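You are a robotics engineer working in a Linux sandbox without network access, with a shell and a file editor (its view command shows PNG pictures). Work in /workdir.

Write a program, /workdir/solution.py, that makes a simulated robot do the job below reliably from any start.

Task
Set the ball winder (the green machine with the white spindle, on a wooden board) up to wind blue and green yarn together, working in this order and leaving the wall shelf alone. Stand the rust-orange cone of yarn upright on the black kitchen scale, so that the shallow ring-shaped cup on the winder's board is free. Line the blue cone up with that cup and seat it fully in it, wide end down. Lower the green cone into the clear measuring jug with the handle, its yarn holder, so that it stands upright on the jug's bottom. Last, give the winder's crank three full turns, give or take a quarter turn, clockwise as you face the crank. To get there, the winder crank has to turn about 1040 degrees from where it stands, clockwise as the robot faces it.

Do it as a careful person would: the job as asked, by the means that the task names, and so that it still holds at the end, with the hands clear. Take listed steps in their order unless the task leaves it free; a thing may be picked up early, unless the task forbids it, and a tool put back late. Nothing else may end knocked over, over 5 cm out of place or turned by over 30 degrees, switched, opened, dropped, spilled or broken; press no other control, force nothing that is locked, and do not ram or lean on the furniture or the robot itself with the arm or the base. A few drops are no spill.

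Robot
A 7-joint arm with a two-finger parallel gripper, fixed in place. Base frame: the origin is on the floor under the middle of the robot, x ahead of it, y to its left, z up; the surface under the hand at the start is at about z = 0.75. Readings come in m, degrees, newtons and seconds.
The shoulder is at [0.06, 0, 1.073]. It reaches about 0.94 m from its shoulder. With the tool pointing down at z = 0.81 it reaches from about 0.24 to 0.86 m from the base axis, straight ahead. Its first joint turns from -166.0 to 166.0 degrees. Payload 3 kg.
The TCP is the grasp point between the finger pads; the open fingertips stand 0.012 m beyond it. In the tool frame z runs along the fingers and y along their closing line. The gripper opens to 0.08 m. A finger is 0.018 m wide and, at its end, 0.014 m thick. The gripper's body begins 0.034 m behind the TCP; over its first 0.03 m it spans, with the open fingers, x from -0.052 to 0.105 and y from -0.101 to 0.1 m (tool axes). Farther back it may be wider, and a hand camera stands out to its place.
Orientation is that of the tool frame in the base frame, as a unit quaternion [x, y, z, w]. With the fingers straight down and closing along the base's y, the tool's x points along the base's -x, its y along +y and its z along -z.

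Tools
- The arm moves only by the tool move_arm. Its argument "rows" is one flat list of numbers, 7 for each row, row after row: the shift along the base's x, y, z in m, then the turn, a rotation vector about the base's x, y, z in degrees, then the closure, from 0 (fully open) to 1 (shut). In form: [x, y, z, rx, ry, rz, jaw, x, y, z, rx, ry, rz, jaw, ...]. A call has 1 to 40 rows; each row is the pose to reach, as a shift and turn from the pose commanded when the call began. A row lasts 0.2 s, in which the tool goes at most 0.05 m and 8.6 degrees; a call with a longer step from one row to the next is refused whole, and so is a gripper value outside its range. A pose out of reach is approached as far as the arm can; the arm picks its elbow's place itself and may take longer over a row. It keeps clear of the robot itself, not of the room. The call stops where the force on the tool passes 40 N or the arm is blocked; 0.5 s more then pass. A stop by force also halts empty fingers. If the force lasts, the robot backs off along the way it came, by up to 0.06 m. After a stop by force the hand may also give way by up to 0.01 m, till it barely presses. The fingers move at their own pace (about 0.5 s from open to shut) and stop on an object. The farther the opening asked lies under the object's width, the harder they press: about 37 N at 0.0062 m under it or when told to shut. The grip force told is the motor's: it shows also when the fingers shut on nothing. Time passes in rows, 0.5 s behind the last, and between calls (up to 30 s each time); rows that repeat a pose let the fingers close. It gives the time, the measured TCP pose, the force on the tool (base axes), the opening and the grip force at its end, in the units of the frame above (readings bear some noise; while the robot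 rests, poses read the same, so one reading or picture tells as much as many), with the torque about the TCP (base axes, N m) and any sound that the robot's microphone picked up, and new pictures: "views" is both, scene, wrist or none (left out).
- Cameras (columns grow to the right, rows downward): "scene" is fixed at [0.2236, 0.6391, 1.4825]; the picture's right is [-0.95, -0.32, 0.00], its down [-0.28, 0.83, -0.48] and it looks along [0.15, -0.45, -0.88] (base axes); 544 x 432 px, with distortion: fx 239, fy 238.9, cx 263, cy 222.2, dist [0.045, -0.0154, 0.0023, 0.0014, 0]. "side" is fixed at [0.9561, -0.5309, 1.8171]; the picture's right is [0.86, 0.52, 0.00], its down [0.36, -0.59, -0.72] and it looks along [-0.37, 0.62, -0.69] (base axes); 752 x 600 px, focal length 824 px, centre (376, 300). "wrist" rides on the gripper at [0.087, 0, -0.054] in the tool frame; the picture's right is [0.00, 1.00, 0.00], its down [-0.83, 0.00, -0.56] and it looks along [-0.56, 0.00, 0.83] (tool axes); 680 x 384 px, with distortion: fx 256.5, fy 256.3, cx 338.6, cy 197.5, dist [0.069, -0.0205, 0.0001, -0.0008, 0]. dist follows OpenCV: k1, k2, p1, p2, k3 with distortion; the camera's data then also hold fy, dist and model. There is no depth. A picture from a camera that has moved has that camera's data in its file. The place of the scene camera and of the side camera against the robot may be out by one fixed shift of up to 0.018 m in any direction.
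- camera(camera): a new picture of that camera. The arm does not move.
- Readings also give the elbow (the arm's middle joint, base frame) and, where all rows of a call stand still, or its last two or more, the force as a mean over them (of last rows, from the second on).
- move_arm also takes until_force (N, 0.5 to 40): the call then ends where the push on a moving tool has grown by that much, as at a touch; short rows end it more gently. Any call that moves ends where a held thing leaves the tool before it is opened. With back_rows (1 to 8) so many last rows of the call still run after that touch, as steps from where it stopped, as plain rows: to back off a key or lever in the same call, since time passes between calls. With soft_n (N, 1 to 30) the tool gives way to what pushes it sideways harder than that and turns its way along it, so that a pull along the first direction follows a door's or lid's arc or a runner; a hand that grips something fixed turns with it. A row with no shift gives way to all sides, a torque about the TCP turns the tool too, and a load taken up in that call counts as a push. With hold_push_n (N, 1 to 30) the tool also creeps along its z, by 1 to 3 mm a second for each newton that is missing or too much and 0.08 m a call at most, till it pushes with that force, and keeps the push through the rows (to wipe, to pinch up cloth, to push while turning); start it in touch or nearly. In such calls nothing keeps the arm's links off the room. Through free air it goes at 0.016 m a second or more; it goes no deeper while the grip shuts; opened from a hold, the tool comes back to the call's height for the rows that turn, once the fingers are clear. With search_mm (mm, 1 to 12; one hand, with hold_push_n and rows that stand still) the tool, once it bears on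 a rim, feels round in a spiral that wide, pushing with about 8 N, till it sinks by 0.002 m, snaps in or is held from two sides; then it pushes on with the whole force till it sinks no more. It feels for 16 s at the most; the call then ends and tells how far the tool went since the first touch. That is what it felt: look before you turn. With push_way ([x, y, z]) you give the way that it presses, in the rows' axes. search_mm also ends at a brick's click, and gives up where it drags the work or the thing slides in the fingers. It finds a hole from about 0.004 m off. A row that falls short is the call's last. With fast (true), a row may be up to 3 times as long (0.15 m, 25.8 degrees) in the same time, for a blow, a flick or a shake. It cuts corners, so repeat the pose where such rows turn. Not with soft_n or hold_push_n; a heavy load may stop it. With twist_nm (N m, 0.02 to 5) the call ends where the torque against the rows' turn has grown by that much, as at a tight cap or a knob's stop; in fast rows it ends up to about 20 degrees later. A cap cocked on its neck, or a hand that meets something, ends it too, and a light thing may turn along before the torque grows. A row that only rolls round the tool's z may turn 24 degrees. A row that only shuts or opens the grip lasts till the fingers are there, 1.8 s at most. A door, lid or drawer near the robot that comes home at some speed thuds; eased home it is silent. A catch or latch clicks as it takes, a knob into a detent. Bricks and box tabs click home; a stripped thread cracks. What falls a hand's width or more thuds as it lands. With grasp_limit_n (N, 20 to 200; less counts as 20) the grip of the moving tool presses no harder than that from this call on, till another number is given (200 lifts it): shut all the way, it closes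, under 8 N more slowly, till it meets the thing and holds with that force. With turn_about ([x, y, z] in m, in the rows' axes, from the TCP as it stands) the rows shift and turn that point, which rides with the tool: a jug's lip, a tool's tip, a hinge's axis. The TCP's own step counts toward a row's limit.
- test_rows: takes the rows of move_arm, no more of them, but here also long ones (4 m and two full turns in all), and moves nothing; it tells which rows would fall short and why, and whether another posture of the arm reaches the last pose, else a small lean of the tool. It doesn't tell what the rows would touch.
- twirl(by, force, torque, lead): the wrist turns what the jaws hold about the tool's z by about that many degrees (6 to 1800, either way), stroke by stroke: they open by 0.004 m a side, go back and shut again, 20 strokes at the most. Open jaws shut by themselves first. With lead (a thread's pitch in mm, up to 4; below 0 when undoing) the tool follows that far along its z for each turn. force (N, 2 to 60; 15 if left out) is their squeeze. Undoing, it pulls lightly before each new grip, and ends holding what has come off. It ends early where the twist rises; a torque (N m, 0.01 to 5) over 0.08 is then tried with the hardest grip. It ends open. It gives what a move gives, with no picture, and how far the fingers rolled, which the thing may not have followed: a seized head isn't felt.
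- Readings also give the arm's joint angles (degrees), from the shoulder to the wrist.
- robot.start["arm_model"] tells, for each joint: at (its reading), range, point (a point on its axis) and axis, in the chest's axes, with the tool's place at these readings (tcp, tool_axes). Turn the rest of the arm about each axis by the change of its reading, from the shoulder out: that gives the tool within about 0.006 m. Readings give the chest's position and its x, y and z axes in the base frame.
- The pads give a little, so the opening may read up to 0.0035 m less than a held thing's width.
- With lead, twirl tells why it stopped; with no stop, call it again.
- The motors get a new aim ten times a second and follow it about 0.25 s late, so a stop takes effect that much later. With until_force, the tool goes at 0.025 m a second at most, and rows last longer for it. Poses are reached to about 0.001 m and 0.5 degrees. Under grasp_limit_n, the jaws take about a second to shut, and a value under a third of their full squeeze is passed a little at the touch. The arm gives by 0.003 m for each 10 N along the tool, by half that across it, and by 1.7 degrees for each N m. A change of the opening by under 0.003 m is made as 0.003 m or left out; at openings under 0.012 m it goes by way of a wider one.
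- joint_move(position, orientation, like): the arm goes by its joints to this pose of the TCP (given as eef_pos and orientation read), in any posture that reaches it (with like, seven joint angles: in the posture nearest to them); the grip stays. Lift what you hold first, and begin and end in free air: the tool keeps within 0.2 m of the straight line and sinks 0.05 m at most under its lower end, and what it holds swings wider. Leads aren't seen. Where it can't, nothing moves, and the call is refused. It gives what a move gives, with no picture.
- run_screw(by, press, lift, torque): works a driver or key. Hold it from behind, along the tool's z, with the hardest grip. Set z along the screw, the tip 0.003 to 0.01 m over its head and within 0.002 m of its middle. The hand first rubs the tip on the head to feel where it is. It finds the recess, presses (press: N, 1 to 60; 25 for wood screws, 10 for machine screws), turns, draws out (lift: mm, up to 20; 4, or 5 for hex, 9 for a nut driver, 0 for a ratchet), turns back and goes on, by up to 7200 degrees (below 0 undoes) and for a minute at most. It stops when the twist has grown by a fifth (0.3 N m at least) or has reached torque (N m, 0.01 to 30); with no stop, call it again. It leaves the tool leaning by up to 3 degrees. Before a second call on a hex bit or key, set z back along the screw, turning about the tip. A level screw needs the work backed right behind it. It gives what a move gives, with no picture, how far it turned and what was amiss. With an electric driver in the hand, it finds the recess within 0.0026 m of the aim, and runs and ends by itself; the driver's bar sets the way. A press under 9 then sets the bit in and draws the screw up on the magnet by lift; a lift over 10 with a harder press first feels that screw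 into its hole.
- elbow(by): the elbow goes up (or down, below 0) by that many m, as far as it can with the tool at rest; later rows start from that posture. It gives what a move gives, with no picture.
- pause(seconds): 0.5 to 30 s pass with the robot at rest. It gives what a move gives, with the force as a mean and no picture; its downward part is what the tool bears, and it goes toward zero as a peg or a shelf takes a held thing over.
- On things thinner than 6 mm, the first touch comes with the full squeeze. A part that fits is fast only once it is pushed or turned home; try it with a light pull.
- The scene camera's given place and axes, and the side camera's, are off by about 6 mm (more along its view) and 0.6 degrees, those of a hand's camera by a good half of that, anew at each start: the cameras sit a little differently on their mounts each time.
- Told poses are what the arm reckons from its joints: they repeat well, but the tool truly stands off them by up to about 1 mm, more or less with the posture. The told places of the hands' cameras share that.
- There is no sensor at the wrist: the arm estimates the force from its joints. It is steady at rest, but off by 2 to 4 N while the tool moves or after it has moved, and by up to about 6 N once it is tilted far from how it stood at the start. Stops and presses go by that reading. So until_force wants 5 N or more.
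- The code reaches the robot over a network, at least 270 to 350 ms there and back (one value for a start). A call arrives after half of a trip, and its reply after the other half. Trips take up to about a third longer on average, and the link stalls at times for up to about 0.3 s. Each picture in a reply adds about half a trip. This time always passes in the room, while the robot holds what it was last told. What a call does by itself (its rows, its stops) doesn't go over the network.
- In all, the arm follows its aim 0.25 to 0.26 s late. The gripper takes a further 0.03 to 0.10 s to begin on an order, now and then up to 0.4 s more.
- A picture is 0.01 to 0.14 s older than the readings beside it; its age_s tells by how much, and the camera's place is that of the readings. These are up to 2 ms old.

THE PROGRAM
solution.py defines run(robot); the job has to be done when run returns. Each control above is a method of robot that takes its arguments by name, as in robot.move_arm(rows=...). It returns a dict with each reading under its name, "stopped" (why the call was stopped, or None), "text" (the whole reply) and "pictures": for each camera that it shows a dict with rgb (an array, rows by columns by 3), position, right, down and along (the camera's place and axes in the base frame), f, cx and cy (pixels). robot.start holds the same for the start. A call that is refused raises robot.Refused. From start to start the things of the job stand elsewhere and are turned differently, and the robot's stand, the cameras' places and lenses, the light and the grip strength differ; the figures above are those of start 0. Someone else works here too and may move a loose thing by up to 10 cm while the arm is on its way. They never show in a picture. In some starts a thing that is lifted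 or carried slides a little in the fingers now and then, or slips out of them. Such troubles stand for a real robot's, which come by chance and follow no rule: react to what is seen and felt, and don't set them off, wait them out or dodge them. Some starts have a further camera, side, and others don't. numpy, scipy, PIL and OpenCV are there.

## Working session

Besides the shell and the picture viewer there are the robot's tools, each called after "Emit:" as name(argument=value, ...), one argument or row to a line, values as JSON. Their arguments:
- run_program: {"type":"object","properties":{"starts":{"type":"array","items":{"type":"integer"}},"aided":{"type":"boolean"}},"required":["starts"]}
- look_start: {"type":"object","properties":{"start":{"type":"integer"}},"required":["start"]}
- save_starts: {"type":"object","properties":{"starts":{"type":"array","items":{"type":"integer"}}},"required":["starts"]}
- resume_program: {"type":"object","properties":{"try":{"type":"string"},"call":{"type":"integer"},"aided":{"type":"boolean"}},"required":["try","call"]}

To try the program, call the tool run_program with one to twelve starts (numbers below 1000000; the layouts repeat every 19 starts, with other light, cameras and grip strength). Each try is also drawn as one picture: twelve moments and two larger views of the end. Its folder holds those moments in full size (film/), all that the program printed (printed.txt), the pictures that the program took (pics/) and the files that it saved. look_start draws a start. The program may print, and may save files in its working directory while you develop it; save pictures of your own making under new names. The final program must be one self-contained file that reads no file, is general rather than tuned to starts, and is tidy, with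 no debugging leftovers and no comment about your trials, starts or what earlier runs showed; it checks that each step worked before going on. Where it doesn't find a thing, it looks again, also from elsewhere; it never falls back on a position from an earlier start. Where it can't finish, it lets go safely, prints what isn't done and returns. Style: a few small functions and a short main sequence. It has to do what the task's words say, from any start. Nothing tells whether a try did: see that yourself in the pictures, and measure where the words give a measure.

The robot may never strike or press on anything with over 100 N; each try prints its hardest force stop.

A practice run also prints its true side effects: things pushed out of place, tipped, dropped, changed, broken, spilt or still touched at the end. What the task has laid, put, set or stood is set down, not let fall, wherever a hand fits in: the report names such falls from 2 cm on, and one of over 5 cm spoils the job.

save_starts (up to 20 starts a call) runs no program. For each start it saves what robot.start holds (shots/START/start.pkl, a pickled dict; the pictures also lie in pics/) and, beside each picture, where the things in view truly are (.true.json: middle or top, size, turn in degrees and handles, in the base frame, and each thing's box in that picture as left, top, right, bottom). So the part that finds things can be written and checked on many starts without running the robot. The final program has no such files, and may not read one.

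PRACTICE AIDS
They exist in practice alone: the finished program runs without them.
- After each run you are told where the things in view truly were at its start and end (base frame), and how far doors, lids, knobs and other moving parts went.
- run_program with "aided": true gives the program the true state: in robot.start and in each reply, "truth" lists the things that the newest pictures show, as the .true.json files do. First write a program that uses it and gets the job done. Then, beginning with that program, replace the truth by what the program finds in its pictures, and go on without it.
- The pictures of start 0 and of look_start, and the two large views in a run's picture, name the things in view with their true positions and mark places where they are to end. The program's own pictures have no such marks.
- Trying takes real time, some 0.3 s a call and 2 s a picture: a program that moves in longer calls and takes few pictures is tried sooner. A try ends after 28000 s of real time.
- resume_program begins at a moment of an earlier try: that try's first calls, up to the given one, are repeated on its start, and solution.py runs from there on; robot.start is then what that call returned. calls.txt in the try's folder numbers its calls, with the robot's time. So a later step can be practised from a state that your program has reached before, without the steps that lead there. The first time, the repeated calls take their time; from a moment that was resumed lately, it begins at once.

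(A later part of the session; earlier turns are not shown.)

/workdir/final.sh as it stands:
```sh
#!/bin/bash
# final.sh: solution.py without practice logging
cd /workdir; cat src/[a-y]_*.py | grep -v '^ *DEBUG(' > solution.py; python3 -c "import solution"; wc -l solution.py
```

```bash
cd /workdir && cat src/a_head.py src/b_view.py src/c_find.py src/d_cone.py
```

```text
"""Sets the ball winder up: rust cone onto the scale, blue cone into the cup, green cone into
the jug, then three turns of the crank. Everything is found in pictures of the wrist camera."""
import itertools
from functools import partial
from typing import Callable, NamedTuple

import cv2
import numpy as np
from scipy import ndimage, optimize
from scipy.spatial.transform import Rotation as Rot

UP = np.array([0.0, 0.0, 1.0])
SHOULDER = np.array([0.06, 0.0, 0.0])
TABLE = 0.75

# Sizes of the things in m; heights are above what they stand on.
CONE_HEIGHT, YARN_HEIGHT, CONE_RADIUS, CONE_TAPER = 0.118, 0.107, 0.036, 0.117
JUG_HEIGHT, JUG_FLOOR, PAN_HEIGHT, BOARD_HEIGHT = 0.145, 0.004, 0.018, 0.016
AXLE_HEIGHT, SPINDLE_TO_CUP, SPINDLE_TO_KNOB, CRANK_RADIUS, KNOB_RADIUS = 0.058, 0.15, 0.118, 0.038, 0.008
# Their round edges: height, radius of the brighter side, radius of the darker side.
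TUBE = [(0.115, 0.0105, 0.008)]
SPINDLE = [(0.067, 0.045, 0.048), (0.148, 0.0128, 0.0152)]
CUP = [(0.01, 0.0475, 0.0445), (0.01, 0.049, 0.052)]
JUG = [(JUG_HEIGHT, 0.059, 0.0565), (JUG_HEIGHT, 0.059, 0.0615), (JUG_FLOOR, 0.047, 0.0435), (JUG_FLOOR, 0.047, 0.0505)]
# Colours as log(green / red), log(blue / green).
COLOURS = {'rust': (-0.35, -0.26), 'blue': (0.27, 0.11), 'green': (0.11, -0.11), 'mint': (0.2, -0.04),
           'white': (-0.04, -0.045), 'black': (0.0, 0.08), 'wood': (-0.3, -0.35), 'cloth': (-0.265, -0.535)}
LEAN_SEEN = {'rust': 9, 'blue': 4, 'green': 9}  # degrees from which a cone's outline shows a lean


class Unfinished(Exception):
    """A step could not be done."""


# ---------------------------------------------------------------- geometry

def unit(degrees):
    a = np.radians(degrees)
    return np.stack([np.cos(a), np.sin(a), np.zeros_like(a)], -1)


def heading(v):
    return np.degrees(np.arctan2(v[1], v[0]))


def bearing(p):
    return heading(p - SHOULDER)


def apart(p, q):
    """Level distance."""
    return np.linalg.norm((p - q)[..., :2], axis=-1)


def at_height(p, z):
    return np.array([p[0], p[1], z])


def attitude(yaw, tilt, lean=0.0):
    """Tool pointing down, its camera behind as seen along yaw; a tilt below 0 raises the camera."""
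    return Rot.from_euler('ZXY', [yaw, lean, 180 - tilt], degrees=True)


def spin(degrees):
    return Rot.from_rotvec(degrees * UP, degrees=True)


def path(corners, step=0.04):
    """The poses on the straight ways from each of these poses to the next, a row's length apart."""
    poses = corners[:1]
    for start, end in zip(corners, corners[1:]):
        shift, swing = end[0] - start[0], (end[1] * start[1].inv()).as_rotvec()
        n = int(max(np.linalg.norm(shift) / step, np.linalg.norm(swing) / 0.12)) + 1
        poses += [(start[0] + shift * k / n, Rot.from_rotvec(swing * k / n) * start[1]) for k in range(1, n + 1)]
    return poses


def grid(centre, half, cell):
    """Level square of points, indexed [x, y]."""
    s = np.arange(-round(half / cell), round(half / cell) + 1) * cell
    return centre + np.stack([*np.meshgrid(s, s, indexing='ij'), np.zeros((len(s), len(s)))], -1)


def peak(points, score):
    best = np.unravel_index(np.argmax(score), score.shape)
    return points[best], score[best]


def peaks(points, score, count):
    """The highest points of a map that lie well apart."""
    for _ in range(count):
        best, _ = peak(points, score)
        score = np.where(apart(points, best) < 0.05, score.min(), score)
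        yield best


class Cone(NamedTuple):
    """A cone of yarn: the middle of its wide end, and its axis."""
    foot: np.ndarray
    axis: np.ndarray = UP

    @property
    def tilt(self):
        return np.degrees(np.arccos(np.clip(self.axis[2], -1, 1)))

    @property
    def lies(self):
        return self.tilt > 35

    @property
    def turn(self):
        """The shortest turn from upright to this cone."""
        return Rot.from_rotvec(self.tilt * unit(heading(self.axis) + 90), degrees=True)

    def point(self, height):
        return self.foot + height * self.axis

    def ring(self, height, radius):
        return self.point(height) + radius * self.turn.apply(unit(np.arange(0, 360, 10.0)))

    def rims(self):
        return np.concatenate([self.ring(h, CONE_RADIUS - CONE_TAPER * h) for h in (0, YARN_HEIGHT)])


class Winder(NamedTuple):
    """The winder: its spindle's place on the table, and the direction from there to the cup."""
    spindle: np.ndarray
    along: np.ndarray

    def offset(self, back, left, up=0.0):
        return back * self.along + left * np.cross(UP, self.along) + up * UP

    def point(self, back, left, up=0.0):
        return self.spindle + self.offset(back, left, up)

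    @property
    def cup(self):
        return self.point(SPINDLE_TO_CUP, 0, BOARD_HEIGHT)

    def knob(self, angle):
        """The middle of the crank's knob at an angle, clockwise from straight up as one faces it."""
        a = np.radians(angle)[..., None]
        return self.point(-SPINDLE_TO_KNOB, -CRANK_RADIUS * np.sin(a), AXLE_HEIGHT + CRANK_RADIUS * np.cos(a))


# ---------------------------------------------------------------- pictures

class Camera:
    """How the wrist camera differs from its data: a shift and turn on its mount, and a colour cast."""

    def __init__(self):
        self.mount, self.cast = np.zeros(6), np.zeros(2)

    def balance(self, views):
        """Takes the colour cast from the tablecloth."""
        self.cast = np.median(np.concatenate([v.chroma[v.clothlike] for v in views]), 0) - COLOURS['cloth']

    def calibrate(self, views):
        """Fits the mount so that the views agree on the pattern of the tablecloth."""
        sift, matcher, pairs = cv2.SIFT_create(contrastThreshold=0.02), cv2.BFMatcher(crossCheck=True), []
        features = [sift.detectAndCompute(np.uint8(v.grey), cv2.erode(v.seen, np.ones((9, 9)))) for v in views]
        for (a, (keys_a, marks_a)), (b, (keys_b, marks_b)) in itertools.combinations(zip(views, features), 2):
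            if len(keys_a) and len(keys_b):
                uv = np.array([(keys_a[m.queryIdx].pt, keys_b[m.trainIdx].pt) for m in matcher.match(marks_a, marks_b)])
                pairs.append((a, b, uv[apart(a.onto(uv[:, 0]), b.onto(uv[:, 1])) < 0.018]))

        def misfit(mount):
            self.mount = mount
            gaps = [(a.onto(uv[:, 0]) - b.onto(uv[:, 1]))[:, :2].ravel() for a, b, uv in pairs]
            return np.concatenate(gaps + [0.2 * mount[:3], 0.1 * mount[3:]]) * 1000

        self.mount = optimize.least_squares(misfit, np.zeros(6), loss='cauchy', x_scale=0.003).x


class View:
    """An undistorted picture of the wrist camera."""

    def __init__(self, picture, camera):
        self.camera = camera
        self.told = np.array(picture['position']), np.array([picture[k] for k in ('right', 'down', 'along')])
        self.lens = np.array([[picture['f'], 0, picture['cx']], [0, picture['fy'], picture['cy']], [0, 0, 1]])
        rgb, dist = np.asarray(picture['rgb'], np.float32), np.array(picture['dist'])
        self.rgb = cv2.undistort(rgb, self.lens, dist)
        self.grey = self.rgb.mean(2)
        self.shade = np.log(self.grey + self.rgb[..., 2] + 20)
        self.chroma = np.diff(np.log(cv2.GaussianBlur(self.rgb, (0, 0), 1.2) + 8), axis=2)
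        self.clothlike = self.chroma.sum(2) < -0.5
        self.seen = np.uint8(cv2.undistort(np.ones_like(self.grey), self.lens, dist) > 0.99)

    def likeness(self, colour, spread=0.07):
        """How well each pixel has that colour, 0 to 1; colours may pale near full brightness."""
        tint, palest = COLOURS[colour] + self.camera.cast, np.clip((275 - self.rgb.max(2)) / 50, 0.5, 1)
        strength = np.clip(self.chroma @ tint / (tint @ tint + 1e-6), palest, 1)
        near = np.exp(-0.5 * np.sum((self.chroma - strength[..., None] * tint) ** 2, 2) / spread ** 2)
        if colour == 'rust':  # wood is nearly the same, but yellower
            return near * ((self.chroma - self.camera.cast) @ (-0.4, 1) > -0.16)
        return near * (self.grey < 100) if colour == 'black' else near

    def pose(self):
        (place, axes), mount = self.told, self.camera.mount
        return place + mount[:3] @ axes, Rot.from_rotvec(mount[3:]).as_matrix() @ axes

    def project(self, points):
        place, axes = self.pose()
        q = (points - place) @ (self.lens @ axes).T
        return np.where(q[..., 2:] > 0.01, q[..., :2] / np.maximum(q[..., 2:], 0.01), -99.0)

    def onto(self, pixels, level=TABLE):
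        """Where the rays through these pixels meet a level."""
        place, axes = self.pose()
        rays = np.c_[pixels, np.ones(len(pixels))] @ np.linalg.inv(self.lens).T @ axes
        return place + rays * (level - place[2]) / rays[:, 2:]

    def outline(self, points):
        """Mask of the convex shape that these points span."""
        uv = self.project(points)
        corners = cv2.convexHull(np.int32(16 * uv[np.any(uv != -99, axis=1)].clip(-9999, 9999)))
        mask = np.zeros_like(self.seen)
        return mask if corners is None else cv2.fillConvexPoly(mask, corners, 1, shift=4)

    def hide(self, points):
        self.seen &= 1 - self.outline(points)

    def sample(self, image, points):
        """The image's values at these points in space; nan where they aren't in view."""
        uv = np.float32(self.project(points)).reshape(len(points), -1, 2)
        image = np.where(self.seen, image, np.nan).astype(np.float32)
        values = cv2.remap(image, uv, None, cv2.INTER_LINEAR, borderValue=np.nan)
        return values.reshape(points.shape[:-1])

# ---------------------------------------------------------------- finding things

def mean_seen(values, axis=0, doubt=0.5):
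    """Mean of the values that were in view, drawn toward 0 where they are few."""
    return np.nansum(values, axis) / (np.sum(~np.isnan(values), axis) + doubt)


def edge_score(views, bright, dark):
    """How much brighter the views are at the first points than at the second, -1 to 1, over the last axis."""
    steps = [np.tanh((v.sample(v.shade, bright) - v.sample(v.shade, dark)) / 0.2) for v in views]
    return mean_seen(np.concatenate(steps, -1), -1, doubt=0.2 * bright.shape[-2])


def round_score(views, places, edges):
    """How well a thing with these round edges is seen to stand at each place."""
    ring = unit(np.arange(0, 360, 8.0))
    bright, dark = (np.concatenate([edge[0] * UP + edge[side] * ring for edge in edges]) for side in (1, 2))
    return edge_score(views, places[..., None, :] + bright, places[..., None, :] + dark)


def locate(views, guess, edges, reach):
    """The best place for a round thing within reach of the guess, and its score."""
    for half, cell in ((reach, 0.0015), (0.0015, 0.00025)):
        places = grid(guess, half, cell)
        guess, score = peak(places, round_score(views, places, edges))
    return guess, score


def colour_map(views, colour, heights, size):
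    """The table's places, and how well the views agree on a patch of that colour and size above each."""
    def share(images, height):
        return mean_seen(np.array([v.sample(image, places + height * UP) for v, image in zip(views, images)]))

    places, images = grid(at_height(SHOULDER, TABLE), 1.0, 0.005), [v.likeness(colour) for v in views]
    patch = np.mean([share(images, height) for height in heights], 0)
    inner, outer = (ndimage.gaussian_filter(patch, k * size / 0.005) for k in (0.3, 1.0))
    cloth = ndimage.gaussian_filter(share([v.clothlike for v in views], 0), 0.1 / 0.005)
    return places, np.maximum(inner - outer, 0) * np.minimum(cloth / 0.25, 1)


def find_winder(views):
    """The winder, by its white disc on a mint body and the cup behind it; or None."""
    places, mint = colour_map(views, 'mint', [0.045], 0.06)
    guess, _ = peak(places, ndimage.maximum_filter(mint, 21) * colour_map(views, 'white', [0.067], 0.08)[1])
    spindle, score = locate(views, guess, SPINDLE, 0.03)
    ways = unit(np.arange(0, 360, 0.25))
    along, cup_score = peak(ways, round_score(views, spindle + SPINDLE_TO_CUP * ways + BOARD_HEIGHT * UP, CUP + TUBE))
    DEBUG('winder', score, cup_score)
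    return Winder(spindle, along) if score > 0.25 and cup_score > 0.06 else None


def find_cup(views, guess):
    """The middle of the cup's floor, or None."""
    cup, score = locate(views, guess, CUP, 0.012)
    DEBUG('cup', score)
    return cup if score > 0.1 else None


def spot_pan(views):
    return peaks(*colour_map(views, 'black', [PAN_HEIGHT], 0.15), 2)


def find_pan(views, guess):
    """The middle of the scale's pan, a black rectangle with a pale display at one end; or None."""
    places, offsets, fits = grid(at_height(guess, TABLE + PAN_HEIGHT), 0.3, 0.004), grid(np.zeros(3), 0.16, 0.004), []
    black = [v.sample(2.0 * (v.likeness('black', 0.1) > 0.3) - 1, places) for v in views]
    black = np.float32(mean_seen(np.array(black), doubt=0.01))
    for yaw in range(0, 360, 4):
        u, v = offsets @ unit(yaw), np.abs(offsets @ unit(yaw + 90))
        outside = np.maximum(np.abs(u + 0.017) - 0.11, v - 0.085)
        display = (np.abs(u + 0.101) < 0.012) & (v < 0.03)
        shape = np.select([display, outside < -0.025, outside < 0, outside < 0.025], [-2, 0.3, 1, -1], 0)
        match = cv2.matchTemplate(black, np.float32(shape / np.abs(shape).sum()), cv2.TM_CCORR)
        fits.append(peak(places[40:-40, 40:-40], match))
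    pan, score = max(fits, key=lambda fit: fit[1])
    DEBUG('pan', score)
    return pan if score > 0.3 else None


def spot_jug(views, centre=SHOULDER, reach=0.85):
    """Likely places of the clear jug, by its thin bright rim."""
    places = grid(at_height(centre, TABLE), reach, 0.0015)
    rim = np.exp(-0.5 * ((apart(grid(np.zeros(3), 0.066, 0.0015), 0) - JUG[0][1]) / 0.0008) ** 2)
    ridges = np.array([v.sample(np.tanh((v.shade - cv2.GaussianBlur(v.shade, (0, 0), 2)) / 0.03),
                                places + JUG_HEIGHT * UP) for v in views])
    total, count = (cv2.filter2D(np.float32(m), -1, rim) for m in (np.nansum(ridges, 0), np.sum(~np.isnan(ridges), 0)))
    return peaks(places, total / np.sqrt(count + 100), 3)


def find_jug(views, guess):
    """The middle of the jug's bottom, or None."""
    fits = [locate(views, place, JUG, 0.003) for place in [at_height(guess, TABLE), *spot_jug(views, guess, 0.18)]]
    jug, score = max(fits, key=lambda fit: fit[1])
    DEBUG('jug', *[f[1] for f in fits])
    return jug + JUG_FLOOR * UP if score > 0.11 else None


def find_knob(views, winder):
    """The crank's angle, from the outline of its wooden knob against the cloth; or None."""
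    angles = np.arange(0, 360, 1.0)
    inner, outer = (winder.knob(angles)[:, None] + np.array(
        [winder.offset(u, side * wide) for side in (-1, 1) for u in np.linspace(-0.012, 0.012, 7)]
        + [winder.offset(-long, v) for v in np.linspace(-0.004, 0.004, 4)])
        for wide, long in ((0.005, 0.012), (0.0105, 0.022)))
    images = [v.likeness('wood', 0.12) for v in views]
    score = mean_seen(np.hstack([v.sample(wood, inner) - v.sample(wood, outer) for v, wood in zip(views, images)]), 1)
    angle, best = peak(angles, score)
    DEBUG('knob', angle, best, score[np.abs((angles - angle + 180) % 360 - 180) > 20].max())
    return angle if best > 0.3 else None


def spot_cone(views, colour):
    return peaks(*colour_map(views, colour, [0.02, 0.05, 0.08], 0.05), 3)


def find_standing(views, guess, colour, reach):
    """The cone within reach of the guess and on its level, by the mouth of its tube and the yarn round it; or None."""
    places = grid(guess, reach, 0.0015)
    shoulder = places[..., None, :] + YARN_HEIGHT * UP + 0.019 * unit(np.arange(0, 360, 30.0))
    yarn = mean_seen(np.concatenate([v.sample(v.likeness(colour, 0.1), shoulder) for v in views], -1), -1)
    guess, score = peak(places, round_score(views, places, TUBE) * yarn)
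    foot, mouth = locate(views, guess, TUBE, 0.0015)
    DEBUG('stand', mouth, score / mouth)
    return Cone(foot) if mouth > 0.4 and score > 0.42 * mouth else None


def yarn_cover(views, guess, colour):
    """A function that tells how well a cone's outline covers the yarn in these views; about 1 at best."""
    areas = [0.006 * (v.lens[0, 0] / np.linalg.norm(v.pose()[0] - guess)) ** 2 for v in views]
    yarn = [np.clip(6 * v.likeness(colour) - 1, -1, 1) * v.seen / area for v, area in zip(views, areas)]
    return lambda cone: np.mean([np.vdot(image, v.outline(cone.rims())) for v, image in zip(views, yarn)])


def climb(score, x, steps, tries):
    """The values near x that score highest."""
    options = {'initial_simplex': np.r_[[x], x + np.diag(steps)], 'maxfev': tries}
    return optimize.minimize(lambda x: -score(x), x, method='Nelder-Mead', options=options).x


def tipped(lean):
    return Rot.from_rotvec([-lean[1], lean[0], 0]).apply(UP)


def find_lean(views, mouth, colour):
    """The cone with its mouth at that point, and the lean that its outline shows."""
    def shape(lean):
        return Cone(mouth - TUBE[0][0] * tipped(lean), tipped(lean))

    cover = yarn_cover(views, at_height(mouth, TABLE), colour)
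    return shape(climb(lambda lean: cover(shape(lean)), np.zeros(2), [0.1, 0.1], 80))


def find_fallen(views, guess, colour):
    """The cone whose outline best covers the yarn near the guess while it rests low on the table; or None."""
    def shape(x):
        return Cone(x[:3] - 0.05 * tipped(x[3:]), tipped(x[3:]))

    def score(x):
        return cover(shape(x)) - 2 * (x[2] - TABLE) - 50 * max(TABLE - shape(x).rims()[:, 2].min(), 0)

    places, patch = colour_map(views, colour, [0.03], 0.06)
    guess, _ = peak(places, patch * (apart(places, guess) < 0.2))
    cover, steps = yarn_cover(views, guess, colour), np.array([0.01, 0.01, 0.01, 0.2, 0.2])
    poses = [(TABLE + 0.05, 0, 0)] + [(TABLE + 0.03, *1.68 * way[:2]) for way in unit(np.arange(0, 360, 45.0))]
    rough = max((climb(score, np.r_[guess[:2], pose], steps, 120) for pose in poses), key=score)
    cone = shape(climb(score, rough, steps / 2, 300))
    DEBUG('fallen', cover(cone))
    return cone if cover(cone) > 0.5 else None


def find_cone(views, guess, colour):
    """The cone near the guess, or None. It takes two views to tell its level, and three for a fallen one."""
    if len(views) == 1:
        return None
    levels = guess[2], TABLE + (BOARD_HEIGHT if guess[2] < TABLE + 0.008 else 0)
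    cones = filter(None, (find_standing(views, at_height(guess, z), colour, 0.12) for z in levels))
    fits = [(*locate(views, cone.foot + 0.003 * k * UP, TUBE, 0.006), k) for cone in cones for k in range(-3, 4)]
    foot, score, _ = max(fits, key=lambda fit: fit[1] - 0.08 * bool(fit[2]), default=(None, 0, 0))
    if score < 0.72:
        return find_fallen(views, guess, colour) if len(views) == 3 else None
    leaning = find_lean(views, foot + TUBE[0][0] * UP, colour)
    DEBUG('lean', leaning.tilt)
    return leaning if leaning.tilt > LEAN_SEEN[colour] else Cone(foot)
```

```bash
cd /workdir && ./final.sh && awk 'length>120' solution.py | wc -l && grep -c DEBUG solution.py; cp solution.py v/cand_053.py; md5sum solution.py
```

```text
1077 solution.py
0
0
364bc322f77d837aad5b99a5c1a0a8f0  solution.py
```

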